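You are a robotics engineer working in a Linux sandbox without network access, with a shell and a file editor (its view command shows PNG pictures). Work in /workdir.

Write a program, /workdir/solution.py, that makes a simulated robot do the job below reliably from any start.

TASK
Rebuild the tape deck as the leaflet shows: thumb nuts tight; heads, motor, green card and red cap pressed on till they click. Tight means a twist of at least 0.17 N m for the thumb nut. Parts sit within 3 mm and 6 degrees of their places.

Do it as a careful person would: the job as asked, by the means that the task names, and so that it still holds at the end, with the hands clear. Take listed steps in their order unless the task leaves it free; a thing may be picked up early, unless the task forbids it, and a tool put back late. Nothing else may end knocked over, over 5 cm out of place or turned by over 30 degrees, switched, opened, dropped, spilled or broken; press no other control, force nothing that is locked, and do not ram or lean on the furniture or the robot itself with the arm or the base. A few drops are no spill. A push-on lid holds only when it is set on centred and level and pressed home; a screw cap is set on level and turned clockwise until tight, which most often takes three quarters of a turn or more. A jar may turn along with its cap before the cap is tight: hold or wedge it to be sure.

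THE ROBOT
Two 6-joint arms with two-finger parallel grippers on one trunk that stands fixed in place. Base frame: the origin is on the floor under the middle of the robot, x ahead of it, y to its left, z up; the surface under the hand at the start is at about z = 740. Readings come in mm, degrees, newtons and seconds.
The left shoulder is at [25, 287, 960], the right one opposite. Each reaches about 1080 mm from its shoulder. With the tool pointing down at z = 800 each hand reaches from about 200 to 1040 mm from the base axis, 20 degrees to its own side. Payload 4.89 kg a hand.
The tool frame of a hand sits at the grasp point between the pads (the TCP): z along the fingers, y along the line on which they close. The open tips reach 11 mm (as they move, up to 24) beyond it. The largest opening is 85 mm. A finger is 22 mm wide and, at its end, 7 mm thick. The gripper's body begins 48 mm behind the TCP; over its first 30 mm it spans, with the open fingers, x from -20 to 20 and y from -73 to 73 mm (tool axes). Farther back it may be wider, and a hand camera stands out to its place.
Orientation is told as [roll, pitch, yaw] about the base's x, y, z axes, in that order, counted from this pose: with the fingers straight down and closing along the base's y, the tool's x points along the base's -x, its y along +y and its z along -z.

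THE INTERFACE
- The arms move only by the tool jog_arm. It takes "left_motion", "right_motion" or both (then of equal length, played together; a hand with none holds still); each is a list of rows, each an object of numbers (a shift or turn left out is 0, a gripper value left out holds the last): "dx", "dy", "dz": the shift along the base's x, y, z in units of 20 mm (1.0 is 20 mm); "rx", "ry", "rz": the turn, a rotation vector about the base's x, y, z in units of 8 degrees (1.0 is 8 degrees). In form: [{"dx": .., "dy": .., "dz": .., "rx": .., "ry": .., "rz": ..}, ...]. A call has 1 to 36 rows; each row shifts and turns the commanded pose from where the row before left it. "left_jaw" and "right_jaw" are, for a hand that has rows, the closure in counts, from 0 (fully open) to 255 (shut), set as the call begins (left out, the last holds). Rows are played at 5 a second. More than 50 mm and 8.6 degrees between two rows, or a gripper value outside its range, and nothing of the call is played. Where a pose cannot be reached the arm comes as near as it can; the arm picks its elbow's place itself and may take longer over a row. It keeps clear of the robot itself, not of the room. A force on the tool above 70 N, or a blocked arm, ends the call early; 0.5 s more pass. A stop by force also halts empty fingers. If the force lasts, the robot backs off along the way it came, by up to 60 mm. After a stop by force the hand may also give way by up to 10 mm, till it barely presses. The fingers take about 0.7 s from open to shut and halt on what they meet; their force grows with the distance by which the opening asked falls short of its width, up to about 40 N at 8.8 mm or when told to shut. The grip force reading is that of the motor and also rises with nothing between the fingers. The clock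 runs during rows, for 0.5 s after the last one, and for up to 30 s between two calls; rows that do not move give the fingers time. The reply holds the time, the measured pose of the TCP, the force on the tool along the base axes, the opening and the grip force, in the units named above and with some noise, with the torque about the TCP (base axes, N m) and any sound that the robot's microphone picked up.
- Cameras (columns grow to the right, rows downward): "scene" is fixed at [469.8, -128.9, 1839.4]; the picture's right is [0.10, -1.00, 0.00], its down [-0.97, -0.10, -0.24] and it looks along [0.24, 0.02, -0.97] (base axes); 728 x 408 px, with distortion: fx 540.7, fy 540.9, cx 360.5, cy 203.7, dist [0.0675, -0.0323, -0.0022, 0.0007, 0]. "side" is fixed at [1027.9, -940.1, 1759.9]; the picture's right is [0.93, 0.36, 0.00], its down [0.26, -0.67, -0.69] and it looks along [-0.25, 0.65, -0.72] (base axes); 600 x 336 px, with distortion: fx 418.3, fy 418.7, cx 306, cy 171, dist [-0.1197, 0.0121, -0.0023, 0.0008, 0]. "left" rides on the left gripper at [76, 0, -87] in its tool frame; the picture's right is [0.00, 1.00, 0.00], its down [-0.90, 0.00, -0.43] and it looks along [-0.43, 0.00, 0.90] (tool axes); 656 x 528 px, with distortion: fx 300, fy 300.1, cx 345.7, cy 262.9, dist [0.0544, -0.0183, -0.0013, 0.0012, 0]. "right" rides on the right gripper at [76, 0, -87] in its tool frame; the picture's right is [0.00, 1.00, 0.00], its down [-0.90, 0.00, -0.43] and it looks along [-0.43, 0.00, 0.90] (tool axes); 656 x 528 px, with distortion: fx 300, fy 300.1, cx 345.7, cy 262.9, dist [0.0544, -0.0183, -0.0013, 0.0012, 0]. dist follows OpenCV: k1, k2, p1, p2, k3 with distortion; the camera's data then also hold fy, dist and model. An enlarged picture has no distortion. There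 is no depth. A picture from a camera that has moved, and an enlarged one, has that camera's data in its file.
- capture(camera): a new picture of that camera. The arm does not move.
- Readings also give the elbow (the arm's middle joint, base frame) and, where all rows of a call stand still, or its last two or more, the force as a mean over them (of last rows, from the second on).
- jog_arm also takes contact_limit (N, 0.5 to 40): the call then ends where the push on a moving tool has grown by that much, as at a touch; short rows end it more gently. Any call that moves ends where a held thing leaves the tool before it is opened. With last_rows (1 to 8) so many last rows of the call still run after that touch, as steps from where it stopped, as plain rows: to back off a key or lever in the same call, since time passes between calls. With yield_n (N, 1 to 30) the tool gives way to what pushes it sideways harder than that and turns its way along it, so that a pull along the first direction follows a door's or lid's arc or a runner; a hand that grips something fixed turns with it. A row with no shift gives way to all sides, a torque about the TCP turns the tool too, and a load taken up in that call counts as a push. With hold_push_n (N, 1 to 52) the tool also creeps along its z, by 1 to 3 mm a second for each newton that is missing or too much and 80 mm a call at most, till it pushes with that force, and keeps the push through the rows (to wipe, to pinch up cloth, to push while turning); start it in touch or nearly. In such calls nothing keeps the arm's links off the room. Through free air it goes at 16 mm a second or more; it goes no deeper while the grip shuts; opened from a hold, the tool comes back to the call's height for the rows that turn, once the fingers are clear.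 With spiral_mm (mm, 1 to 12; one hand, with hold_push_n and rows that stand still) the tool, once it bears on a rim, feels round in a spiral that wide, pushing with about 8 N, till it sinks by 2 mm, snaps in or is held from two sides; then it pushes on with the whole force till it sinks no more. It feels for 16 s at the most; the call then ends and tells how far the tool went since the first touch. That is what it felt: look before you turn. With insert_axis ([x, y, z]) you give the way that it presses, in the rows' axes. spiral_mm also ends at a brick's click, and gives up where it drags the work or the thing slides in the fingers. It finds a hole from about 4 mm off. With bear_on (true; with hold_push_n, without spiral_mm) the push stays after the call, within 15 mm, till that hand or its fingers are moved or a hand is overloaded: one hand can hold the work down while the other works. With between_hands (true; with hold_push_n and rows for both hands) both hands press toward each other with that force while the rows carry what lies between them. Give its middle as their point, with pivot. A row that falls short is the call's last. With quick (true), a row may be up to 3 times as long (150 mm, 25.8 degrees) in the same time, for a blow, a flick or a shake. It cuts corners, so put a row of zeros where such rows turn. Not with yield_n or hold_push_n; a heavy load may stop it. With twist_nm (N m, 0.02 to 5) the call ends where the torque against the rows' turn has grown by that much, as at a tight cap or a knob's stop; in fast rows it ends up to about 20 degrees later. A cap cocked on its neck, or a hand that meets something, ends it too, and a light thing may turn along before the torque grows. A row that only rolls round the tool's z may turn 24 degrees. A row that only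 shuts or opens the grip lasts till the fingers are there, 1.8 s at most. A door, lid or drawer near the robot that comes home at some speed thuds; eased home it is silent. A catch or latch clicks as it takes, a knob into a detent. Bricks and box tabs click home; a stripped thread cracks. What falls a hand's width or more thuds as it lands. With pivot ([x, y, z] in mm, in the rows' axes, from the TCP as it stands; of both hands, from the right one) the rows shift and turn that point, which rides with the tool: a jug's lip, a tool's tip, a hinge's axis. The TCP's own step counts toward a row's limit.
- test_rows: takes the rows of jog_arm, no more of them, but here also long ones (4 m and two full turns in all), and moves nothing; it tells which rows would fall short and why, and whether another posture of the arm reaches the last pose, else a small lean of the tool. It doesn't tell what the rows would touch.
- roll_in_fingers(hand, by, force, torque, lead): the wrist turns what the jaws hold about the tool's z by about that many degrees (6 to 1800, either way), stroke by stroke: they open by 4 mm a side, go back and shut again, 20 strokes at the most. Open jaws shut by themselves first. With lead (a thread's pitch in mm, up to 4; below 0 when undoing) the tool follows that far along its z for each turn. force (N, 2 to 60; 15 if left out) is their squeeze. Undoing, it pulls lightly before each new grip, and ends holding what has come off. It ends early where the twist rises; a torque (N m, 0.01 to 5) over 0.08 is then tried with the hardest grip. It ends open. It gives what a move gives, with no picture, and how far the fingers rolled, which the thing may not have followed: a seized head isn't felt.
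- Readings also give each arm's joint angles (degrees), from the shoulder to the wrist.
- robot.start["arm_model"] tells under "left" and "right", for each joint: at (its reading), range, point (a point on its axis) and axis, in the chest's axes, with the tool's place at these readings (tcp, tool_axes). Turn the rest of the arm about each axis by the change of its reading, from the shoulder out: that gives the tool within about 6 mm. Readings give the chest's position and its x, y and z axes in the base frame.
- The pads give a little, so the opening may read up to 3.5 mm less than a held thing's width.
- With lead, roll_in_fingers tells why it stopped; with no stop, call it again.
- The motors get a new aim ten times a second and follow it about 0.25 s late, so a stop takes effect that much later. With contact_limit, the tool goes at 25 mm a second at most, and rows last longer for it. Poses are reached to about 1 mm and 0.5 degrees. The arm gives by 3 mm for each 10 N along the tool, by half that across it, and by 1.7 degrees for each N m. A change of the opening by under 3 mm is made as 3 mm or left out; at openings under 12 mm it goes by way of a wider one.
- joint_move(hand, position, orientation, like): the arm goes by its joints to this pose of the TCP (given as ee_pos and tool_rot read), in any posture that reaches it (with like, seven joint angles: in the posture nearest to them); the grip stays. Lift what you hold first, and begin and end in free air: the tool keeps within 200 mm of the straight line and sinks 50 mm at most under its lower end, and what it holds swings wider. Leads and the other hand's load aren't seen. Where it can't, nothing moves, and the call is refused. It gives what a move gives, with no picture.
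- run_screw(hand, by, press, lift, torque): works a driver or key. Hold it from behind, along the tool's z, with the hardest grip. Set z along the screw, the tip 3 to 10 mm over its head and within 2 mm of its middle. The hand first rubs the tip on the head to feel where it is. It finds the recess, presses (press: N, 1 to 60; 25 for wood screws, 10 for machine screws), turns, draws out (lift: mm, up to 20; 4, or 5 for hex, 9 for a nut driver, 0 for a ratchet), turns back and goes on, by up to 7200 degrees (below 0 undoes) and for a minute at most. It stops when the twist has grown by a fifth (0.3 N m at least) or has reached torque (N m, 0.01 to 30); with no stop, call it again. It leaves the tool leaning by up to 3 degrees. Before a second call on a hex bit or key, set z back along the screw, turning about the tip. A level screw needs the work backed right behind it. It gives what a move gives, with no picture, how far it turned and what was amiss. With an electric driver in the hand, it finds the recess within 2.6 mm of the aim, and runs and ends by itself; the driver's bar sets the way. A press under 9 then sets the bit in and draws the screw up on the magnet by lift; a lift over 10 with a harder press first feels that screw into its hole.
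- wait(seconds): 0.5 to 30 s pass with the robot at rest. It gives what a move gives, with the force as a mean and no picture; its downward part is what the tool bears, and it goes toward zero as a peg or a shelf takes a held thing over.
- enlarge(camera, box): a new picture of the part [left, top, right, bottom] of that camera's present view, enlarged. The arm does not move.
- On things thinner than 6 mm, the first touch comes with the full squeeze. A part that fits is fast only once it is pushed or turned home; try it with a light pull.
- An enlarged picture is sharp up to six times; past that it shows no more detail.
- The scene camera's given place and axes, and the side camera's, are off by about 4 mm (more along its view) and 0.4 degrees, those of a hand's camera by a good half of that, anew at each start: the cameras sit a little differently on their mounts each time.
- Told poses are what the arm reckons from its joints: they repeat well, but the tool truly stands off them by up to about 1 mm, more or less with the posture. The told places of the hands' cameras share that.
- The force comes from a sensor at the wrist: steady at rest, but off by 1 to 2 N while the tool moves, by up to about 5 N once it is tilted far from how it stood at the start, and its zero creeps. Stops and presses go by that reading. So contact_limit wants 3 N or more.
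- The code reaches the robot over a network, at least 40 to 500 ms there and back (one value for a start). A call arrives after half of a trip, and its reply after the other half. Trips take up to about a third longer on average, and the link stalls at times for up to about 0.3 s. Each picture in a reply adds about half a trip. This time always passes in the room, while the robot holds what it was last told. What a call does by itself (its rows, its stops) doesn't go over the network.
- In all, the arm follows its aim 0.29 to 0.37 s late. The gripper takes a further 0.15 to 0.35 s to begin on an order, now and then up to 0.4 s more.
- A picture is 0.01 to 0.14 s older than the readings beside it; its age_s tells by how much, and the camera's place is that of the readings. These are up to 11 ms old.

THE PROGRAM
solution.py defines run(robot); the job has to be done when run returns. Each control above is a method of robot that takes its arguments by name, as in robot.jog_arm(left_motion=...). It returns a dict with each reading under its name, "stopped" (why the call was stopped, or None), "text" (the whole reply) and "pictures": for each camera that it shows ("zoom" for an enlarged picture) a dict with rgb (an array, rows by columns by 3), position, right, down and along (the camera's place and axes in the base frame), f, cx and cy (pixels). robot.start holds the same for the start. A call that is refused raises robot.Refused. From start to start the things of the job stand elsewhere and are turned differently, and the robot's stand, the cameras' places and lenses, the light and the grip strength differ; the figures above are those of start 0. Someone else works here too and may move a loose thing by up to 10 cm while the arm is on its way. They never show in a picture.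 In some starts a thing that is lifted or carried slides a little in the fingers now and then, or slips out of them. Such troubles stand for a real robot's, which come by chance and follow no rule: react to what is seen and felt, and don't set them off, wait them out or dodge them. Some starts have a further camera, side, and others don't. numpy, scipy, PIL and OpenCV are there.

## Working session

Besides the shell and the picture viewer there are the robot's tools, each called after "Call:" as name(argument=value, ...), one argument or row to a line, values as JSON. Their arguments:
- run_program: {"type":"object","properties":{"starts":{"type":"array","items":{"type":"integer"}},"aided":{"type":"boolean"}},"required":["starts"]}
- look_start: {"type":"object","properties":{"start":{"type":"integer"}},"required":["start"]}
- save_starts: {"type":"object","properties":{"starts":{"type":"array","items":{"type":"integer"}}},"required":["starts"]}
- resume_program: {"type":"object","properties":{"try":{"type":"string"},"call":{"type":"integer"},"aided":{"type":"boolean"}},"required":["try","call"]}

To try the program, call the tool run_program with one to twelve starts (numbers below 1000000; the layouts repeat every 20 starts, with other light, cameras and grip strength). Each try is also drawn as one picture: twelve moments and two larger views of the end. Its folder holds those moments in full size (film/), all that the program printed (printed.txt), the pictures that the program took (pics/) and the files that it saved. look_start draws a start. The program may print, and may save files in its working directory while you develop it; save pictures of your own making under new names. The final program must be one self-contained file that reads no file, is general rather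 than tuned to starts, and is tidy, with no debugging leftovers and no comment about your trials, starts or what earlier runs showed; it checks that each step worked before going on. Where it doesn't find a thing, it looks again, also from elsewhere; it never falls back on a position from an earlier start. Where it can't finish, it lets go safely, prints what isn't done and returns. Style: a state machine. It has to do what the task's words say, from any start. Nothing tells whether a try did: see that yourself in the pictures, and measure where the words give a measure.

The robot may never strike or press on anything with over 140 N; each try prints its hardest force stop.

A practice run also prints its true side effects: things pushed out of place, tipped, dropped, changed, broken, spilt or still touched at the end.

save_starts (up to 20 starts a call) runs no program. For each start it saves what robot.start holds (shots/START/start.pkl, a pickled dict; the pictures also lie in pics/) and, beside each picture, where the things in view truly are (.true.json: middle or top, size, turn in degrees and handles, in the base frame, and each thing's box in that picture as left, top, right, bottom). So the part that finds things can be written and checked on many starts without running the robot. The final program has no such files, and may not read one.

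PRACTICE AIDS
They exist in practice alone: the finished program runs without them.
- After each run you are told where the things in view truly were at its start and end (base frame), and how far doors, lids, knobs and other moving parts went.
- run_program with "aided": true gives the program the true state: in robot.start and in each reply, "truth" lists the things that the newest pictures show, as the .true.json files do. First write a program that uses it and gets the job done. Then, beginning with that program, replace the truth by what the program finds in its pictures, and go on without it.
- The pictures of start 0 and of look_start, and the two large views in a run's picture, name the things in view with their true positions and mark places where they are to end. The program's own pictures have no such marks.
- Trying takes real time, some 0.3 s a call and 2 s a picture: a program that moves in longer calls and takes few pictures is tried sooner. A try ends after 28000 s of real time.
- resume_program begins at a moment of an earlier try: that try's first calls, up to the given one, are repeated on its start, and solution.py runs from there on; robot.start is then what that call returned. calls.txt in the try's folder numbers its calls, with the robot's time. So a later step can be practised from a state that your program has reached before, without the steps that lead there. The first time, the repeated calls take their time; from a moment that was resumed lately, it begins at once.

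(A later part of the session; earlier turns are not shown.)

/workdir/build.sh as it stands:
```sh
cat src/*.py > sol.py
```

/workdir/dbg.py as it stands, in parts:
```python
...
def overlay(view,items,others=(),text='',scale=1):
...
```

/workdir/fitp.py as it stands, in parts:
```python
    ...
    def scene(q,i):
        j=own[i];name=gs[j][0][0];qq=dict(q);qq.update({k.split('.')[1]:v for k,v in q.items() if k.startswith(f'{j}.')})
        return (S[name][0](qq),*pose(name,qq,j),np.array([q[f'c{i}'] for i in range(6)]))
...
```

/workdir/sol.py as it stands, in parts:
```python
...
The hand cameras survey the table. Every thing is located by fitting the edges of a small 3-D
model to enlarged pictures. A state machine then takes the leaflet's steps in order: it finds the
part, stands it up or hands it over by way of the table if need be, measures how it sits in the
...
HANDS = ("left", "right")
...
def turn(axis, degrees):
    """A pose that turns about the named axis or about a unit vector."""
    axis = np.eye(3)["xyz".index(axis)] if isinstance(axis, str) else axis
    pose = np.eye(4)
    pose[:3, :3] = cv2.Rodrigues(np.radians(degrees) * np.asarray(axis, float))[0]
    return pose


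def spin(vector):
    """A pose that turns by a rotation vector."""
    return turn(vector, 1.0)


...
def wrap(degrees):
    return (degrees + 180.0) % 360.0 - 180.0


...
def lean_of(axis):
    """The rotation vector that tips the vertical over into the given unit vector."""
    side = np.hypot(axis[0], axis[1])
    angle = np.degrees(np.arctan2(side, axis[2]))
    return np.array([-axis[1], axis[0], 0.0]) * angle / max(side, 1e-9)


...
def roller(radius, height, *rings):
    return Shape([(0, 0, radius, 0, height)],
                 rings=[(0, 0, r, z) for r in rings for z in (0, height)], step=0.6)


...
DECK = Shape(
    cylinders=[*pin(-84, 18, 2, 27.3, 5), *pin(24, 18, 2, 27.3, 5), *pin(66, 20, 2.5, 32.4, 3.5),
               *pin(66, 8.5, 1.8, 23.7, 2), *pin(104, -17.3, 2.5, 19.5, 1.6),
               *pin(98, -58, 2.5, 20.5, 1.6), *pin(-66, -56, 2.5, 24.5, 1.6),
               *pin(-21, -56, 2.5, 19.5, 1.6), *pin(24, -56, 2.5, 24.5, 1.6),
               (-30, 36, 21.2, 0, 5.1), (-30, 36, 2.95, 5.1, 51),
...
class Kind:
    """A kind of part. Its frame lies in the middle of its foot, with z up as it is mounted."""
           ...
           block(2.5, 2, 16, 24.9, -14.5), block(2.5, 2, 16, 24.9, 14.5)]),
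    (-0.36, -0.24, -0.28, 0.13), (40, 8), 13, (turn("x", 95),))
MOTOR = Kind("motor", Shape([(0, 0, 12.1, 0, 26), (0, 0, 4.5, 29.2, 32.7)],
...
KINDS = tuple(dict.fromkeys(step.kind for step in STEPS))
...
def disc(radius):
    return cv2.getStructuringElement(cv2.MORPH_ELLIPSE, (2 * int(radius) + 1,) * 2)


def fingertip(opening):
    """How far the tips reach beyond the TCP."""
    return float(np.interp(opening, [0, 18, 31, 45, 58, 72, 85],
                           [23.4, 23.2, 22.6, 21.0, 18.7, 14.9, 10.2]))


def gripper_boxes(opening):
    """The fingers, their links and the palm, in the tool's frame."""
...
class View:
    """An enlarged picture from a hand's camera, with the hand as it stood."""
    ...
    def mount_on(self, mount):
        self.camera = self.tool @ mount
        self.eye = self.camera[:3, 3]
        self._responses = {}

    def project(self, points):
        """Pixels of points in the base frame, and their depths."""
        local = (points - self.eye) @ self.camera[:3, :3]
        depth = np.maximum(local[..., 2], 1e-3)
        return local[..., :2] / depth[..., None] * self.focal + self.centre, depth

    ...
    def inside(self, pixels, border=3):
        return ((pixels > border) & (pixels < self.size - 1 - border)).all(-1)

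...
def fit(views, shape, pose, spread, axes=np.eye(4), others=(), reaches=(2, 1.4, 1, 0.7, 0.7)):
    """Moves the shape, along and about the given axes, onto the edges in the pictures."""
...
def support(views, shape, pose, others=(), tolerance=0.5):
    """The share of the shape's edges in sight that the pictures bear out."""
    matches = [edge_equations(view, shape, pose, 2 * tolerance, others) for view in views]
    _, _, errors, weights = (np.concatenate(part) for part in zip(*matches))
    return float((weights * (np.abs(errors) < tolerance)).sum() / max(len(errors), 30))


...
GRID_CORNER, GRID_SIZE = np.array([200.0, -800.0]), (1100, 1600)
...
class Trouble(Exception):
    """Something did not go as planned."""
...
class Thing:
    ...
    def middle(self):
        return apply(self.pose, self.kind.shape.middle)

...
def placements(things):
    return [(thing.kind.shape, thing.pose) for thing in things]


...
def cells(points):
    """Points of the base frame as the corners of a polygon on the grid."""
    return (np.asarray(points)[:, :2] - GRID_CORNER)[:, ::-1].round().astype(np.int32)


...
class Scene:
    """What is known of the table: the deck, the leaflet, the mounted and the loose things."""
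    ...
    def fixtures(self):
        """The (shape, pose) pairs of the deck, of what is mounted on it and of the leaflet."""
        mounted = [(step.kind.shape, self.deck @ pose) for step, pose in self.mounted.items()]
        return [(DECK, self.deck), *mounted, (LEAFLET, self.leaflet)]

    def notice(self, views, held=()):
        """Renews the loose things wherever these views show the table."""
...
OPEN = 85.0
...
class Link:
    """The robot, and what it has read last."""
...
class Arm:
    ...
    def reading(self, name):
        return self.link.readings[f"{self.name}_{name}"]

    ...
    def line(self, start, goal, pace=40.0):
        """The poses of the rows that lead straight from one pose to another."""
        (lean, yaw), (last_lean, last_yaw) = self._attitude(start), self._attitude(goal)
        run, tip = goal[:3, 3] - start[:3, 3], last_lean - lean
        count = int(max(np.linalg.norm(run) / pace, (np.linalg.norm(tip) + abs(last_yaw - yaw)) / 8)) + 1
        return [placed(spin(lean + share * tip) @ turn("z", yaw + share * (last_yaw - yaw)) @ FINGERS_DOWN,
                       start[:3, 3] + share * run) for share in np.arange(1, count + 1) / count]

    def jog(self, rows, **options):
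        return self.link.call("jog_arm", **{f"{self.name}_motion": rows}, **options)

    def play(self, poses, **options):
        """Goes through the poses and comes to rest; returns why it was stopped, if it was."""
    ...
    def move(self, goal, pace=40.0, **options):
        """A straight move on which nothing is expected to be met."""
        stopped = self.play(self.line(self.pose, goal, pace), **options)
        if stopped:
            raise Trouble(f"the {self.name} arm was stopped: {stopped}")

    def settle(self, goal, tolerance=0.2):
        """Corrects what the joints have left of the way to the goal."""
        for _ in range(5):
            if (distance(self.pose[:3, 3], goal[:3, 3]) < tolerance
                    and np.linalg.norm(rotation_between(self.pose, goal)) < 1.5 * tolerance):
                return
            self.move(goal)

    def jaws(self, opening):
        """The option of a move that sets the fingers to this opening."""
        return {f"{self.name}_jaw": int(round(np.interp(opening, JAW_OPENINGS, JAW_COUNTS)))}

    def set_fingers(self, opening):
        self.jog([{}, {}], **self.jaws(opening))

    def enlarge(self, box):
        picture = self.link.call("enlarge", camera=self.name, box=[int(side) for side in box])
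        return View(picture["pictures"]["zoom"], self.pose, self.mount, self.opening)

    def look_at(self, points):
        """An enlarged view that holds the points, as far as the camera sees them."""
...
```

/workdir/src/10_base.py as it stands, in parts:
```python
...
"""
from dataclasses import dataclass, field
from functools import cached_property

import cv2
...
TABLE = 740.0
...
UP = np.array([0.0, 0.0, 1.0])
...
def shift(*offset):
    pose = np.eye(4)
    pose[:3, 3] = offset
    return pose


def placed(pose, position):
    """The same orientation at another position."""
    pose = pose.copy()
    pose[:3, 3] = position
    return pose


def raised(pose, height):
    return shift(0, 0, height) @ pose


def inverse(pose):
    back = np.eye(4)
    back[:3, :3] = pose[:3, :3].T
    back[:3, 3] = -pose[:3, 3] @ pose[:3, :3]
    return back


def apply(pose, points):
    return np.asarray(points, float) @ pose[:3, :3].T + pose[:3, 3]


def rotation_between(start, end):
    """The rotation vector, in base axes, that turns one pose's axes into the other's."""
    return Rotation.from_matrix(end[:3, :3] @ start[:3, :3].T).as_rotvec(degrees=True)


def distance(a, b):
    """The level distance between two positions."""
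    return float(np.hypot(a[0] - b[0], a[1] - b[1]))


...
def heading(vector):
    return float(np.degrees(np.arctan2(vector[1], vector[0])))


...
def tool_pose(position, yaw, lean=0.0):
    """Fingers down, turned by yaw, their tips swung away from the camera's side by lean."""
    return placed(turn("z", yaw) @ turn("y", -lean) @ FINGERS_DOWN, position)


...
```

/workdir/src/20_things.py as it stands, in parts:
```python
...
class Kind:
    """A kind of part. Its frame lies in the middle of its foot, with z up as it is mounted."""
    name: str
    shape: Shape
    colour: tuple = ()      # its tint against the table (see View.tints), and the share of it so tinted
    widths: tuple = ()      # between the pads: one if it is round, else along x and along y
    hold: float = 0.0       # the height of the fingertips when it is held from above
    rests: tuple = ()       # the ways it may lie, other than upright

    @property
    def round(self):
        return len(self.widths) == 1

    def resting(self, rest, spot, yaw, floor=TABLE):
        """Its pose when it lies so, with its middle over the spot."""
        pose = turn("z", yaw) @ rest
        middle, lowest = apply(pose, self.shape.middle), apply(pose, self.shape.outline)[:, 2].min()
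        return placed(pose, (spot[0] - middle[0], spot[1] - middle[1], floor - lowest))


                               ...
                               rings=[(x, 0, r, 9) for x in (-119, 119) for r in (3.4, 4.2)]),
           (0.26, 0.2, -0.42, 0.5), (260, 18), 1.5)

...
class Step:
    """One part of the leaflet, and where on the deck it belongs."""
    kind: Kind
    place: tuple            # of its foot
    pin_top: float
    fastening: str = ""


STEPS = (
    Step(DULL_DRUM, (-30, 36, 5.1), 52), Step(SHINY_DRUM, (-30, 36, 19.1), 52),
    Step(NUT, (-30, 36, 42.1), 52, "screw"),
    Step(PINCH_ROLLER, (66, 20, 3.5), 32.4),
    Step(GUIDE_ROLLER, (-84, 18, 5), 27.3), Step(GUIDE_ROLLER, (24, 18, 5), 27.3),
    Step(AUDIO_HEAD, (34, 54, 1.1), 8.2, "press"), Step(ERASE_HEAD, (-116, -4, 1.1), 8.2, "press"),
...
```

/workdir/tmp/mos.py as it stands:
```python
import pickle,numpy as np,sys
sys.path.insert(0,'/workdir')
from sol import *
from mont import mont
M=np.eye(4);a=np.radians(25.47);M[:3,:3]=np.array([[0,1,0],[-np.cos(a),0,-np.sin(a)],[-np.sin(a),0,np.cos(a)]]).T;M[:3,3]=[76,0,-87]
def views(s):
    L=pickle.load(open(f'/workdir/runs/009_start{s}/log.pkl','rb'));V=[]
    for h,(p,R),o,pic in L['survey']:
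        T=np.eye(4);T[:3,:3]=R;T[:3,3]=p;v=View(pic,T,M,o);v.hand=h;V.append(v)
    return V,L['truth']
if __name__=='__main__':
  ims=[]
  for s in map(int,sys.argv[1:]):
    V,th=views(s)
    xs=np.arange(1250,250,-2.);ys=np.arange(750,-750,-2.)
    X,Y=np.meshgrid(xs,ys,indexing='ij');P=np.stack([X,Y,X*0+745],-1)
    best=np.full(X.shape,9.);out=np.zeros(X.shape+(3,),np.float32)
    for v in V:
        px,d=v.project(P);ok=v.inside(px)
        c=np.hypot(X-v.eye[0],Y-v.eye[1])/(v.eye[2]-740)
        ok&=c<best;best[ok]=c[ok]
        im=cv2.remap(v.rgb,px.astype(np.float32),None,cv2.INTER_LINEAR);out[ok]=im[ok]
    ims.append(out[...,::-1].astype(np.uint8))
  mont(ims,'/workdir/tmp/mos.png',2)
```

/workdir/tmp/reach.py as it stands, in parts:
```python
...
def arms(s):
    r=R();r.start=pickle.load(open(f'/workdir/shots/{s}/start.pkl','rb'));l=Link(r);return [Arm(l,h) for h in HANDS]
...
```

```bash
cd /workdir && cat > src/60_plan.py <<'E'

# ---------------------------------------------------------------- planning

HOVER = 95.0
BALL = np.array([direction / np.linalg.norm(direction) for direction in np.array(
    np.meshgrid(*[(-2, -1, 0, 1, 2)] * 2, (-2, -1, 0))).reshape(3, -1).T if np.abs(direction).max() == 2])


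def surface(box, step):
    """Points all over a box."""
    spans = [np.linspace(low, high, int((high - low) / step) + 2) for low, high in np.reshape(box, (3, 2))]
    points = np.array(np.meshgrid(*spans)).reshape(3, -1).T
    return points[((points == points.min(0)) | (points == points.max(0))).any(1)]


@cache
def hand_points(opening):
    """Points all over the hand and its camera, in the tool's frame."""
    boxes = [*gripper_boxes(opening), (62, 97, -20, 20, -117, -81), (-55, -31, -16, 16, -122, -80)]
    body = [(40 * np.cos(angle), 40 * np.sin(angle), z)
            for angle in np.arange(24) * np.pi / 12 for z in range(-95, -240, -12)]
    return np.vstack([body, *(surface(box, 4 if box[5] > 0 else 7) for box in boxes)])


class Space:
    """How high things stand at each cell of the table, for telling where a hand has room."""

    def __init__(self, obstacles):
        self.heights = np.full(GRID_SIZE, TABLE, np.float32)
        solids = [apply(pose, solid) for shape, pose in obstacles for solid in shape.solids]
        for solid in sorted(solids, key=lambda solid: solid[:, 2].max()):
            cv2.fillConvexPoly(self.heights, cv2.convexHull(cells(solid)), float(solid[:, 2].max()))
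        self.tight, self.wide = (cv2.dilate(self.heights, disc(margin)) for margin in (2, 7))

    def clearances(self, points):
        """How far the points are above the things, these being widened a little and a good deal."""
        at = tuple(np.clip(cells(points)[:, ::-1], 0, np.subtract(GRID_SIZE, 1)).T)
        return (points[:, 2] - self.tight[at]).min(), (points[:, 2] - self.wide[at]).min()

    def room(self, arm, pose, opening, load=np.zeros((0, 3))):
        """The arm's posture and the clearances of arm, hand and load, or None if out of reach."""
        posture = arm.posture(pose)
        if posture is None:
            return None
        elbow, inner = posture.joints[:2]
        joints = np.vstack([posture.joints, *(inner + share * (elbow - inner) for share in (0.15, 0.3, 0.5))])
        limbs = (joints[:, None] + 52 * BALL).reshape(-1, 3)
        return posture, *self.clearances(np.vstack([apply(pose, hand_points(int(opening))), apply(pose, load), limbs]))

    def cost(self, arm, pose, opening, rise=HOVER):
        """How awkward it is to come down to this pose; infinite if that cannot be done."""
        above = arm.posture(raised(pose, rise))
        room = above and self.room(arm, pose, opening)
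        if not room or room[1] < 0.7:
            return np.inf
        posture, _, wide = room
        return (2 * (wide < 0.7) + max(0, max(posture.stretch, above.stretch) - 770) / 20
                + abs(posture.twist) / 300 + max(0, abs(posture.twist) - 140) / 15)

    def route(self, arm, goal, opening, load=np.zeros((0, 3))):
        """The rows of a free way from where the tool is to the goal."""
        start = arm.pose
        for rise in (0, 30, 70, 120, 200):
            height = max(start[2, 3], goal[2, 3]) + rise
            first, last = (raised(pose, height - pose[2, 3]) for pose in (start, goal))
            for back in (0, 120, 250):
                corners = [start, *(shift(*(back * (arm.base - pose[:3, 3]) * (1, 1, 0)
                                            / distance(arm.base, pose[:3, 3]))) @ pose for pose in (first, last)), goal]
                legs = [leg for leg in zip(corners, corners[1:]) if not np.allclose(*leg, atol=0.01)]
                rooms = (self.room(arm, pose, opening, load) for leg in legs for pose in arm.line(*leg, 12))
                if all(room and room[2] > 6 for room in rooms):
                    return [pose for leg in legs for pose in arm.line(*leg)]
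        raise Trouble(f"the {arm.name} arm has no free way")


def grasp(kind, angle, swing, rest=None):
    """The tool's pose in a part's frame, closing across the part at this angle and swung away from
    its axis, and the width between the pads. rest is the part's pose, if it does not stand."""
    width = kind.widths[0 if kind.round else int(angle % 180 == 0)]
    tool = tool_pose((0, 0, 0), angle, swing)
    across, along = tool[:3, 0], tool[:3, 2]
    if rest is None:
        slope = abs(across[2])
        edge = np.clip(2.5 / max(slope, 1e-6), 4, 11)
        tip = (kind.hold + edge * slope) * UP + (11 - edge) * across * np.sign(across[2])
    else:
        tip = kind.waist * UP + 6 * along
        for up, floor in ((UP, 0), (rest[2, :3], (kind.shape.outline @ rest[2, :3]).min())):
            tip += up * max(0, floor + 1.5 + 11 * abs(across @ up) - tip @ up)
    return placed(tool, tip - fingertip(width) * along), width


@dataclass
class Plan:
    """An arm takes a thing with the tool at pick, and sets it down with the tool at put."""
    cost: float
    arm: Arm
    thing: Thing
    width: float
    opening: float
    pick: np.ndarray
    put: np.ndarray = None
    mounts: bool = False


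class Planner:
    """Finds how a loose thing gets to its place: at once, or by way of a free spot on the table."""

    def __init__(self, scene, arms, thing, step):
        self.scene, self.arms, self.thing, self.step = scene, arms, thing, step
        self.space = Space(scene.fixtures() + placements(other for other in scene.loose if other is not thing))
        self.seats = [seat for arm in arms for seat in self._seats(arm)]

    def _angles(self):
        return range(0, 360, 15 if self.thing.kind.round else 90)

    def _seats(self, arm):
        """The ways in which this arm can hold the part at its place."""
        kind, place = self.step.kind, self.scene.deck @ shift(*self.step.place)
        for angle in self._angles():
            tool, width = grasp(kind, angle, 0)
            tool = tool @ shift(-kind.off_centre, 0, 0)
            cost = self.space.cost(arm, place @ tool, width + 6, self.step.hover)
            if cost < np.inf and width < 70:
                yield Plan(cost, arm, self.thing, width, width + 6, place @ tool)

    def picks(self, arm, pose, swings):
        """The ways in which this arm can take the part from that pose, the best first."""
        kind, upright, picks = self.thing.kind, pose[2, 2] > 0.95, []
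        for angle, swing in product(self._angles(), swings):
            tool, width = grasp(kind, angle, swing, None if upright else pose)
            tool = pose @ tool @ shift(-kind.off_centre, 0, 0)
            if abs(tool[2, 1]) < 0.13 and tool[2, 2] < -0.4 and width < 70:
                lean = np.degrees(np.arccos(min(1.0, -tool[2, 2])))
                for gap in (6.0, 3.5):
                    cost = self.space.cost(arm, tool, width + 2 * gap)
                    if cost < np.inf:
                        turning = np.linalg.norm(rotation_between(arm.pose, tool)) / 200
                        picks.append(Plan(cost + (6 - gap) + turning + (lean / 30) ** 2, arm, self.thing,
                                          width, width + 2 * gap, tool))
                        break
        return sorted(picks, key=lambda pick: pick.cost)

    def direct(self, pose):
        plans = [replace(pick, cost=pick.cost + seat.cost + distance(arm.pose[:3, 3], pose[:3, 3]) / 500,
                         put=seat.pick, mounts=True)
                 for arm in {seat.arm for seat in self.seats} for pick in self.picks(arm, pose, [0])
                 for seat in self.seats if seat.arm is arm and seat.width == pick.width]
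        return min(plans, key=lambda plan: plan.cost, default=None)

    def _spots(self):
        """Free spots on the table, those least out of the way first."""
        free = (self.space.heights <= TABLE) & self.scene.table
        room = cv2.distanceTransform(free.astype(np.uint8), cv2.DIST_L2, 5)[::25, ::25]
        room -= self.thing.kind.shape.radius
        spots = np.argwhere(room > 22) * 25 + GRID_CORNER
        place = apply(self.scene.deck, self.step.place)
        ways = sum(np.linalg.norm(spots - end[:2], axis=1) for end in (self.thing.middle, place))
        costs = ways / 300 + np.maximum(0, 50 - room[room > 22]) / 15
        return [(costs[i], spots[i]) for i in np.argsort(costs)]

    def _by_table(self, swings, rest, onward):
        """The best plan that sets the thing down so resting, where onward finds a next step."""
        kind, pose, best = self.thing.kind, self.thing.pose, None
        picks = {}
        for arm in self.arms:
            for pick in self.picks(arm, pose, swings):
                held = inverse(pick.pick) @ pose
                picks.setdefault((arm, *np.round(held[:3, 2], 1)), (pick, held))
        picks = sorted(picks.values(), key=lambda entry: entry[0].cost)[:8]
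        for detour, spot in self._spots() if picks else ():
            if best and detour + picks[0][0].cost + 2 > best.cost:
                break
            puts = []
            for (pick, held), yaw in product(picks, range(0, 360, 30)):
                goal = kind.resting(rest, spot, yaw)
                put = goal @ inverse(held)
                lean = np.degrees(np.arccos(min(1.0, -put[2, 2])))
                if lean < 66:
                    cost = detour + pick.cost + (lean / 30) ** 2 + self.space.cost(pick.arm, put, pick.width + 10)
                    puts.append((replace(pick, cost=cost, put=put), goal))
            for plan, goal in sorted(puts, key=lambda entry: entry[0].cost)[:2]:
                if plan.cost < (best.cost if best else np.inf) and onward(goal):
                    best = plan
        return best

    def plan(self):
        pose, standing = self.thing.pose, np.eye(4)
        if not self.seats:
            raise Trouble(f"no hand can reach the place of the {self.step.kind.name}")
        if self.thing.upright:
            plan = self.direct(pose) or self._by_table(range(-60, 61, 10), standing, self.direct)
        else:
            swings = [sign * swing for sign in (1, -1) for swing in range(25, 70, 10)]
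            plan = self._by_table(swings, standing, self.direct) or self._by_table(
                range(-150, 151, 10), placed(pose, 0), lambda goal: any(self.picks(arm, goal, swings) for arm in self.arms))
        if plan is None:
            raise Trouble(f"no hand can take the {self.thing.kind.name} where it lies")
        return plan
E
python3 - <<'E'
s=open('/workdir/src/10_base.py').read()
s=s.replace("from dataclasses import dataclass, field\nfrom functools import cached_property\n","from dataclasses import dataclass, replace\nfrom functools import cache, cached_property\nfrom itertools import product\n")
open('/workdir/src/10_base.py','w').write(s)
s=open('/workdir/src/20_things.py').read()
s=s.replace('''    rests: tuple = ()       # the ways it may lie, other than upright
''','''    rests: tuple = ()       # the ways it may lie, other than upright
    off_centre: float = 0.0  # how far from its middle it is held, towards the camera's side

    @property
    def waist(self):
        return self.shape.middle[2]
''').replace("(260, 18), 1.5)","(260, 18), 1.5, off_centre=-25)")
s=s.replace('''    fastening: str = ""
''','''    fastening: str = ""

    @property
    def hover(self):
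        """How far above its place the part is held for a look at both."""
        return 72 - self.place[2]
''')
open('/workdir/src/20_things.py','w').write(s)
E
sh build.sh; cat > tmp/pl.py <<'E'
import sys,time;sys.path.insert(0,'/workdir/tmp')
from mos import *
from reach import arms
np.set_printoptions(precision=0,suppress=True,linewidth=200)
def desc(p):
    f=lambda T:'(%.0f,%.0f,%.0f y%.0f l%.0f)'%(*T[:3,3],heading(-T[:3,0]),np.degrees(np.arcsin(np.clip(T[2,0],-1,1))))
    return '%s %.1f w%.0f %s>%s'%(p.arm.name[0],p.cost,p.width,f(p.pick),f(p.put))
for s in map(int,sys.argv[1:]):
    V,th=views(s);sc=Scene(V);sc.notice(V);A=arms(s-20)
    print('start',s)
    for st in STEPS:
        out=[];t0=time.time()
        t=[t for t in sc.loose if t.kind is st.kind][0]
        try:
            for k in range(4):
                p=Planner(sc,A,t,st).plan()
                if p.mounts: out.append(desc(p) if p.cost>4 else 'ok');break
                out.append(desc(p));t.pose=p.put@inverse(p.pick)@t.pose
        except Trouble as e: out.append('!! '+str(e))
        sc.loose.remove(t);sc.mounted[st]=shift(*st.place)
        if out!=['ok']: print('  ',st.kind.name,'%.1fs'%(time.time()-t0),' | '.join(out))
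E
python3 tmp/pl.py 20 21 22 23 24
```

```text
start 20
   guide roller 1.2s l 1.8 w13 (865,131,769 y0 l-0)>(700,225,769 y0 l-0) | r 5.5 w13 (700,225,769 y0 l-0)>(839,-80,798 y14 l-0)
   audio head 4.7s r 5.9 w22 (769,-347,766 y-74 l45)>(732,-325,766 y-0 l-45) | ok
   erase head 4.2s l 6.4 w16 (608,210,766 y-69 l-45)>(644,200,766 y-0 l45) | ok
   green card 0.0s !! no hand can reach the place of the green card
   motor 2.1s r 5.4 w24 (655,-209,765 y-20 l45)>(637,-225,768 y-0 l-45) | ok
   black reel table 0.3s l 1.8 w17 (957,280,772 y-30 l-10)>(821,125,772 y-0 l-10) | ok
start 21
   dull drum half 0.7s l 6.9 w23 (1076,181,780 y-15 l-40)>(916,202,780 y-15 l-40) | l 4.4 w23 (925,200,778 y0 l-0)>(843,-43,808 y-28 l-0)
   thumb nut 0.3s r 2.5 w25 (982,-481,767 y0 l-10)>(921,-325,767 y0 l-10) | ok
   guide roller 0.5s l 1.6 w13 (710,268,769 y-0 l-0)>(650,275,769 y-0 l-0) | ok
   audio head 4.4s r 5.9 w22 (776,-395,766 y-58 l45)>(782,-300,766 y-0 l-45) | ok
   erase head 1.9s l 10.7 w16 (810,231,767 y161 l-25)>(760,293,761 y60 l65) | ok
   red cap 2.5s l 2.2 w13 (841,263,765 y-0 l-0)>(650,275,765 y-0 l-0) | r 5.5 w13 (650,275,765 y-0 l-0)>(830,-139,815 y17 l-0)
   green card 0.0s !! no hand can reach the place of the green card
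   motor 3.5s r 5.7 w24 (634,-242,765 y-59 l45)>(637,-225,768 y-0 l-45) | ok
   black reel table 0.3s l 2.5 w17 (998,278,773 y-0 l-20)>(921,175,773 y0 l-20) | ok
   small gear 1.3s l 2.0 w13 (791,358,770 y-0 l0)>(700,225,770 y-0 l-0) | r 5.3 w13 (700,225,770 y-0 l-0)>(794,-178,795 y2 l-0)
   large cam gear 1.0s l 1.8 w16 (823,155,770 y0 l-0)>(675,200,770 y0 l-0) | ok
   thumb nut 0.9s r 2.9 w25 (894,-253,768 y45 l-20)>(821,124,768 y15 l-20) | ok
start 22
   audio head 3.5s r 6.0 w22 (471,-245,766 y-23 l-45)>(543,-225,766 y-0 l45) | ok
   erase head 2.7s l 1.3 w16 (836,31,766 y-10 l-10)>(771,176,766 y-10 l-10) | l 5.3 w16 (762,177,766 y-10 l-45)>(784,191,766 y60 l45) | ok
   green card 0.0s !! no hand can reach the place of the green card
   motor 6.1s r 6.0 w24 (673,-483,765 y-45 l45)>(687,-350,768 y-0 l-45) | ok
start 23
   shiny drum half 0.8s r 2.4 w38 (922,-113,779 y15 l-10)>(696,-151,779 y15 l-10) | ok
   guide roller 0.3s l 1.9 w13 (927,114,771 y-15 l-10)>(921,274,771 y15 l-10) | ok
   audio head 1.9s l 12.2 w22 (921,70,767 y-49 l-25)>(733,-135,761 y-150 l65) | l 4.3 w22 (750,-125,773 y30 l-0)>(850,53,798 y-0 l-0)
   erase head 3.2s l 5.5 w16 (750,342,766 y65 l45)>(731,300,766 y-0 l-45) | ok
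   green card 0.0s !! no hand can reach the place of the green card
   motor 3.0s r 7.7 w24 (610,-64,765 y36 l45)>(638,-107,768 y30 l-45) | ok
   thumb nut 0.3s r 1.6 w25 (752,-230,766 y-0 l-0)>(775,-125,766 y0 l-0) | ok
start 24
   dull drum half 0.3s l 3.0 w23 (1006,243,781 y-15 l-20)>(846,176,781 y-15 l-20) | ok
   audio head 2.3s r 5.6 w22 (764,-250,766 y-45 l45)>(757,-250,766 y-0 l-45) | ok
   erase head 5.7s r 7.9 w16 (621,123,767 y133 l-25)>(732,185,761 y150 l65) | ok
   green card 0.0s !! no hand can reach the place of the green card
   motor 4.7s r 6.3 w24 (682,-457,765 y73 l-45)>(713,-400,768 y-0 l45) | ok
   white reel table 0.3s r 1.9 w17 (968,-367,772 y-0 l-10)>(846,-250,772 y0 l-10) | ok
```

```bash
cd /workdir && python3 - <<'E'
s=open('/workdir/src/20_things.py').read()
s=s.replace("(40, 8), 13,","(40, 8), 17,").replace("off_centre=-25","off_centre=25")
open('/workdir/src/20_things.py','w').write(s)
s=open('/workdir/src/60_plan.py').read()
s=s.replace("shift(-kind.off_centre","shift(kind.off_centre")
open('/workdir/src/60_plan.py','w').write(s)
E
cat > src/70_job.py <<'E'

# ---------------------------------------------------------------- the job

SURVEY = ((500, 330, 0), (780, 330, 0), (790, 420, 20), (690, 40, 0), (500, 40, 0))
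SURVEY_HEIGHT = 1080
SURVEY_BOXES = ((0, 0, 370, 298), (286, 0, 656, 298))
ON_TABLE = (3, 3, 1e-4, 1e-4, 1e-4, 5)


def around(point, reach):
    return point + reach * np.array([[1, 1, 0], [1, -1, 0], [-1, 1, 0], [-1, -1, 0]])


class Job:
    """The state machine. Each state is a method that returns the next one."""

    def __init__(self, robot):
        self.link = Link(robot)
        self.arms = [Arm(self.link, name) for name in HANDS]
        self.scene = None
        self.todo = list(STEPS)
        self.plan = None
        self.held = None        # the held part's pose in the tool's frame
        self.attempts = 0

    def run(self):
        state = self.survey
        while state:
            trace("state", self, state)
            state = state()

    @property
    def step(self):
        return self.todo[0]

    @property
    def arm(self):
        return self.plan.arm

    # ------------------------------------------------------------ getting about

    def space(self):
        return Space(self.scene.fixtures() + placements(self.scene.loose) if self.scene else [])

    def travel(self, arm, goal, opening=None):
        """Takes the tool to the goal by a free way, with the other arm out of the way."""
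        space = self.space()
        for other in self.arms:
            if other is not arm and distance(other.pose[:3, 3], other.parking[:3, 3]) > 20:
                self.follow(other, space.route(other, other.parking, other.opening))
        load = np.zeros((0, 3)) if self.held is None else apply(self.held, self.step.kind.shape.outline)
        way = space.route(arm, goal, max(arm.opening, opening or 0), load)
        self.follow(arm, way, **(arm.jaws(opening) if opening else {}))

    def follow(self, arm, way, **options):
        stopped = arm.play(way, **options)
        if stopped:
            raise Trouble(f"the {arm.name} arm was stopped: {stopped}")

    # ------------------------------------------------------------ states

    def survey(self):
        views = {}
        for arm in self.arms:
            views[arm] = []
            for x, y, lean in SURVEY:
                self.travel(arm, tool_pose((x, y * arm.side, SURVEY_HEIGHT), 0, lean), OPEN)
                views[arm] += [arm.enlarge(box) for box in SURVEY_BOXES]
        every = [view for arm in self.arms for view in views[arm]]
        self.scene = Scene(every)
        for arm in reversed(self.arms):
            self.calibrate(arm)
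            for view in views[arm]:
                view.mount_on(arm.mount)
        self.scene.notice(every)
        trace("scene", self, every)
        return self.find

    def calibrate(self, arm):
        middle, space, views = self.scene.deck[:3, 3], self.space(), []
        for twist, height in ((0, 150), (90, 260), (150, 150), (-90, 260), (-150, 150)):
            pose = tool_pose(middle + height * UP, heading(middle - arm.base) + 10 * arm.side + twist)
            nearer = (arm.base - middle) * (1, 1, 0) / distance(arm.base, middle)
            for back in range(0, 160, 20):
                room = space.room(arm, shift(*back * nearer) @ pose, OPEN)
                if room and room[2] > 20 and room[0].stretch < 800:
                    self.travel(arm, shift(*back * nearer) @ pose)
                    views.append(arm.look_at(apply(self.scene.deck, DECK.outline)))
                    break
        arm.mount, self.scene.deck = calibrate(views, arm.mount, self.scene.deck)
        trace("calibrated", self, arm, views)

    def find(self):
        """Goes over a part of the kind that is wanted next and looks at it from close by."""
        if not self.todo:
            return None
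        kind, place = self.step.kind, apply(self.scene.deck, self.step.place)
        thing = min((thing for thing in self.scene.loose if thing.kind is kind),
                    key=lambda thing: distance(thing.middle, place))
        plan = Planner(self.scene, self.arms, thing, self.step).plan()
        self.travel(plan.arm, raised(plan.pick, HOVER), OPEN)
        view = plan.arm.look_at(around(thing.middle, kind.shape.radius + 70))
        self.scene.notice([view])
        trace("scene", self, [view])
        thing = min((other for other in self.scene.loose if other.kind is kind),
                    key=lambda other: distance(other.middle, thing.middle))
        view = plan.arm.look_at(around(thing.middle, kind.shape.radius + 3))
        thing.pose = fit([view], kind.shape, thing.pose, ON_TABLE)
        trace("fit", self, view, [(kind.shape, thing.pose)])
        self.plan = Planner(self.scene, self.arms, thing, self.step).plan()
        return self.pick

    def pick(self):
        plan, arm = self.plan, self.arm
        trace("plan", self)
        self.travel(arm, raised(plan.pick, HOVER), plan.opening)
        arm.move(raised(plan.pick, 30))
        arm.settle(raised(plan.pick, 30), 0.5)
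        arm.move(plan.pick, 5, contact_limit=6)
        arm.settle(plan.pick, 0.3)
        arm.jog([{}], **arm.jaws(0))
        trace("read", self, "gripped")
        self.held = inverse(arm.pose) @ plan.thing.pose
        self.scene.loose.remove(plan.thing)
        arm.move(raised(plan.pick, HOVER), 20)
        trace("read", self, "lifted")
        self.measure_held(arm.look_at(around(apply(arm.pose @ self.held, plan.thing.kind.shape.middle), plan.thing.kind.shape.radius + 3)))
        return self.aim if plan.mounts else self.set_aside

    def measure_held(self, view):
        shape, tool = self.step.kind.shape, view.tool
        before = self.held
        self.held = inverse(tool) @ fit([view], shape, tool @ self.held, (2, 1, 0.2, 0.2, 1, 0.5), tool)
        trace("held", self, view, before)

    def set_aside(self):
        plan, arm = self.plan, self.arm
        self.travel(arm, raised(plan.put, HOVER))
        arm.move(raised(plan.put, 12), 20)
        arm.play(arm.line(arm.pose, raised(plan.put, -3), 3), contact_limit=4)
        trace("read", self, "put")
        self.scene.loose.append(Thing(self.step.kind, self.step.kind.resting(
            placed(plan.put @ inverse(plan.pick) @ plan.thing.pose, 0), apply(arm.pose @ self.held, self.step.kind.shape.middle), 0)))
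        arm.set_fingers(plan.width + 10)
        self.held = None
        arm.move(raised(plan.put, HOVER), 20)
        return self.find

    def seated(self):
        """The tool's pose that puts the held part at its place."""
        step, tool = self.step, self.plan.put
        part = tool @ self.held
        tool = spin(-lean_of(part[:3, 2])) @ tool
        if not step.kind.round:
            tool = turn("z", wrap(2 * (heading(self.scene.deck[:3, 0]) - heading((tool @ self.held)[:3, 0]))) / 2) @ tool
        return shift(*(apply(self.scene.deck, step.place) - (tool @ self.held)[:3, 3])) @ tool

    def aim(self):
        arm, step, scene = self.arm, self.step, self.scene
        self.travel(arm, raised(self.seated(), step.hover))
        part = step.kind.shape, arm.pose @ self.held
        view = arm.look_at(np.vstack([around(apply(scene.deck, step.place), 45), apply(part[1], part[0].outline)]))
        self.measure_held(view)
        before = scene.deck
        scene.deck = fit([view], DECK, scene.deck, (3, 3, 0.2, 1e-4, 1e-4, 1), others=[part, *scene.fixtures()[1:-1]])
        trace("deck", self, view, before)
        return self.lower

    def lower(self):
        arm, step = self.arm, self.step
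        seat = self.seated()
        entry = raised(seat, step.pin_top - step.place[2] + 4)
        arm.move(entry, 20)
        arm.settle(entry)
        trace("seat", self, seat, "entry")
        arm.play(arm.line(arm.pose, raised(seat, -3), 3), contact_limit=5)
        trace("seat", self, seat, "lowered")
        return {"press": self.press, "screw": self.screw}.get(step.fastening, self.release)

    def press(self):
        seat = self.seated()
        for force in (10, 20, 30):
            self.arm.jog([{}] * 8, hold_push_n=force)
            trace("seat", self, seat, "pushed")
        return self.release

    def screw(self):
        seat = self.seated()
        for _ in range(3):
            reply = self.link.call("roll_in_fingers", hand=self.arm.name, by=1800, torque=0.2, lead=1.0)
            trace("seat", self, seat, "rolled")
            if reply["stopped"]:
                break
        return self.release

    def release(self):
        arm, step = self.arm, self.step
        arm.set_fingers(self.plan.width + 7)
        self.held = None
        arm.move(raised(arm.pose, step.hover), 20)
        self.scene.mounted[step] = shift(*step.place) @ turn("z", 0)
        pose = self.scene.deck @ self.scene.mounted[step]
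        view = arm.look_at(around(apply(pose, step.kind.shape.middle), step.kind.shape.radius + 15))
        trace("fit", self, view, [(step.kind.shape, pose), (DECK, self.scene.deck)])
        self.todo.pop(0)
        return self.find


def run(robot):
    Job(robot).run()
E
cat > devrun.py <<'E'
"""dev hooks: tracing, checkpoints"""
import sys,os,pickle,time,traceback
sys.path.insert(0,'/workdir')
import numpy as np,cv2
import sol,dbg
from sol import *
np.set_printoptions(precision=2,suppress=True,linewidth=200)
N=[0];calls=[0]
def save(name,im):
    N[0]+=1;os.makedirs('dbg',exist_ok=True);cv2.imwrite('dbg/%03d_%s.jpg'%(N[0],name.replace(' ','_')),im,[1,88]);return N[0]
def keep(view,**k):
    os.makedirs('views',exist_ok=True)
    pickle.dump(dict(pic=dict(rgb=view.rgb.astype(np.uint8),f=view.focal,cx=view.centre[0],cy=view.centre[1]),tool=view.tool,mount=inverse(view.tool)@view.camera,opening=view.opening,**k),open('views/%03d.pkl'%N[0],'wb'))
def diff(a,b): return np.r_[b[:3,3]-a[:3,3],rotation_between(a,b)]
def P(*a): print(*a,file=LOG,flush=True)
def T(p): return '(%.0f,%.0f,%.0f y%.0f l%.0f)'%(*p[:3,3],heading(-p[:3,0]),np.degrees(np.arcsin(np.clip(p[2,0],-1,1))))
def read(job):
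    a=job.arm;r=job.link.readings
    extra=[l for l in r['text'].split('\n') if not l.startswith(('left_','right_','time_s','chest'))]
    return 'open %.1f grip %.0f F %s M %s stop=%s %s'%(a.opening,a.reading('grip_force'),a.reading('wrist_force'),a.reading('moment'),r['stopped'],extra)
def state_of(job):
    sc=job.scene
    if sc is None: return None
    kn=lambda t:(t.kind.name,t.pose,t.kind.shape.radius)
    return dict(table=np.packbits(sc.table),deck=sc.deck,leaflet=sc.leaflet,mounted={STEPS.index(s):p for s,p in sc.mounted.items()},loose=[kn(t) for t in sc.loose],mounts=[a.mount for a in job.arms],todo=[STEPS.index(s) for s in job.todo],lens=job.arms[0].lens)
def restore(job,S):
    sc=Scene.__new__(Scene);job.scene=sc;K={k.name:k for k in KINDS}
    sc.table=np.unpackbits(S['table']).reshape(GRID_SIZE)>0;sc.deck=S['deck'];sc.leaflet=S['leaflet'];sc.mounted={STEPS[i]:p for i,p in S['mounted'].items()}
    sc.loose=[Thing(K.get(n) or Kind('unknown',roller(max(4,r-10),25)),p) for n,p,r in S['loose']];job.todo=[STEPS[i] for i in S['todo']]
    for a,m in zip(job.arms,S['mounts']): a.mount=m
def trace(what,job,*a):
    if what=='state':
        nm=a[0].__name__
        P('== %s [%s] call %d t=%.0f real=%.0f'%(nm,job.step.kind.name if job.todo else '',calls[0],job.link.readings['time_s'],time.time()-T0))
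        if nm=='find' and job.held is None: os.makedirs('ck',exist_ok=True);pickle.dump(state_of(job),open('ck/%d.pkl'%calls[0],'wb'))
    elif what=='scene':
        vs=a[0]
        if len(vs)==1:
            n=save('scene',dbg.overlay(vs[0],placements(job.scene.loose)));keep(vs[0],state=state_of(job),what='scene')
            P('  #%d'%n,[(t.kind.name[:9]+('' if t.upright else '_'),round(getattr(t,'score',-1),2)) for t in job.scene.loose if vs[0].inside(vs[0].project(t.middle)[0])])
        else: P('  ',[(t.kind.name[:9]+('' if t.upright else '_'),t.middle[:2].round().tolist(),round(getattr(t,'score',-1),2)) for t in job.scene.loose])
    elif what=='calibrated':
        arm,vs=a;nom=np.eye(4);q=np.radians(25.47);nom[:3,:3]=np.array([[0,1,0],[-np.cos(q),0,-np.sin(q)],[-np.sin(q),0,np.cos(q)]]).T;nom[:3,3]=[76,0,-87]
        P('  mount',arm.name,diff(nom,arm.mount),'deck',job.scene.deck[:3,3],round(heading(job.scene.deck[:,0]),2),'support',np.array([support([v],DECK,job.scene.deck) for v in vs]))
        for v in vs: P('     resid',diff(job.scene.deck,fit([v],DECK,job.scene.deck,(3,3,3,1e-4,1e-4,1))));save('cal',dbg.overlay(v,[(DECK,job.scene.deck)]));keep(v,deck=job.scene.deck,what='cal',arm=arm.name)
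    elif what=='fit':
        v,items=a[:2];n=save('fit '+job.step.kind.name,dbg.overlay(v,items));keep(v,what='fit',kind=job.step.kind.name,poses=[p for s,p in items],state=state_of(job))
        P('  #%d fit'%n,items[0][1][:3,3],'support',[round(support([v],s,p),2) for s,p in items],*a[2:])
    elif what=='plan':
        p=job.plan;P('  plan',p.arm.name,'%.1f w%.0f'%(p.cost,p.width),T(p.pick),T(p.put),'mounts' if p.mounts else 'aside')
    elif what=='read': P('  ',a[0],read(job))
    elif what=='held':
        v,before=a[:2];sh=job.step.kind.shape;n=save('held '+job.step.kind.name,dbg.overlay(v,[(sh,v.tool@job.held)]));keep(v,what='held',kind=job.step.kind.name,before=before,held=job.held,state=state_of(job))
        P('  #%d held'%n,job.held[:3,3],'change',diff(before,job.held),'support %.2f'%support([v],sh,v.tool@job.held),*a[2:])
    elif what=='deck':
        v,before=a[:2];oth=[(job.step.kind.shape,v.tool@job.held),*job.scene.fixtures()[1:-1]] if job.held is not None else job.scene.fixtures()[1:-1]
        n=save('deck',dbg.overlay(v,[(DECK,job.scene.deck)],oth));pl=shift(*job.step.place)
        P('  #%d deck change'%n,diff(before@pl,job.scene.deck@pl),'support %.2f'%support([v],DECK,job.scene.deck,oth))
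    elif what=='seat': P('  ',a[1],'off',diff(a[0],job.arm.pose),read(job))
    else: P('  ',what,*a)
sol.trace=trace
_call=Link.call
def call(self,control,**k):
    calls[0]+=1;r=_call(self,control,**k)
    snd=[l for l in r['text'].split('\n') if 'sound' in l.lower() or 'microphone' in l.lower()]
    if snd: P('   SOUND',calls[0],snd)
    return r
Link.call=call
_vi=View.__init__
def vi(self,picture,tool,mount,opening): _vi(self,picture,tool,mount,opening);self.opening=opening
View.__init__=vi
def main(robot,resume=None,body=None):
    global LOG,T0
    LOG=open('log.txt','w');T0=time.time()
    try:
        if resume:
            S=pickle.load(open('/workdir/runs/%s/ck/%d.pkl'%resume,'rb'));calls[0]=resume[1]
            robot.start.setdefault('pictures',{})
            for h in HANDS: robot.start['pictures'][h]=S['lens']
            job=Job(robot);restore(job,S);job.survey=job.find
        else: job=Job(robot)
        body(job) if body else job.run()
    except Exception:
        P(traceback.format_exc());print(traceback.format_exc()[-600:])
E
cat > solution.py <<'E'
import sys; sys.path.insert(0,'/workdir')
import devrun
def run(robot): devrun.main(robot)
E
sh build.sh; python3 -c "import devrun"
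```

```text
(no output)
```

Call:
run_program(
  starts=[28],
)

```text
start 28: the program ran to its end; ended at 1213 s after 576 calls; force stops 0; side effects: none; picture: runs/010_start28/film.png
truly, at the start (base frame, mm): deck chassis middle [688.0, 76.0, 779.0], turned -87.0 degrees; dull drum half middle [835.0, 463.0, 752.0], turned -24.0 degrees; shiny drum half middle [884.0, -264.0, 751.0], turned 48.0 degrees; large cam gear middle [501.0, 397.0, 749.0], turned -31.0 degrees; reel table middle [637.0, -298.0, 751.0], turned -70.0 degrees; reel table middle [627.0, 282.0, 751.0], turned -99.0 degrees; idler gear middle [770.0, -120.0, 748.0], turned -67.0 degrees; small gear middle [697.0, 298.0, 748.0], turned -79.0 degrees; guide roller middle [556.0, -167.0, 750.0], turned -17.0 degrees; guide roller middle [836.0, 7.0, 750.0], turned 69.0 degrees; pinch roller middle [589.0, -143.0, 751.0], turned -83.0 degrees; bridge bar middle [549.0, 133.0, 744.0], turned -85.0 degrees; roller cap middle [502.0, 263.0, 745.0], turned -20.0 degrees; loading motor middle [783.0, -373.0, 752.0], turned 65.0 degrees; erase head middle [693.0, 350.0, 747.0], turned -134.0 degrees; audio head middle [491.0, 139.0, 748.0], turned -40.0 degrees
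truly, at the end (base frame, mm): deck chassis middle [688.0, 77.0, 779.0], turned -87.0 degrees; dull drum half middle [722.0, 109.0, 782.0], turned 177.0 degrees; shiny drum half middle [722.0, 108.0, 795.0], turned 80.0 degrees; large cam gear middle [635.0, -25.0, 775.0], turned -29.0 degrees; reel table middle [629.0, 140.0, 777.0], turned -112.0 degrees; reel table middle [633.0, 50.0, 777.0], turned -127.0 degrees; idler gear middle [631.0, 94.0, 774.0], turned -24.0 degrees; small gear middle [676.0, -28.0, 774.0], turned -107.0 degrees; guide roller middle [707.0, 54.0, 779.0], turned -44.0 degrees; guide roller middle [702.0, 162.0, 779.0], turned 132.0 degrees; pinch roller middle [711.0, 12.0, 779.0], turned -96.0 degrees; bridge bar middle [770.0, 82.0, 804.0], turned -87.0 degrees; roller cap middle [711.0, 12.0, 796.0], turned -3.0 degrees; loading motor middle [716.0, -32.0, 783.0], turned -132.0 degrees; erase head middle [678.0, 192.0, 779.0], turned -87.0 degrees; audio head middle [744.0, 46.0, 787.0], turned -87.0 degrees
Traceback (most recent call last):
  File "/workdir/devrun.py", line 82, in main
    body(job) if body else job.run()
                           ~~~~~~~^^
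  File "/workdir/sol.py", line 1145, in run
    state = state()
  File "/workdir/sol.py", line 1215, in find
    plan = Planner(self.scene, self.arms, thing, self.step).plan()
  File "/workdir/sol.py", line 1114, in plan
    raise Trouble(f"no hand can take the {self.thing.kind.name} where it lies")
sol.Trouble: no hand can take the thumb nut where it lies
```

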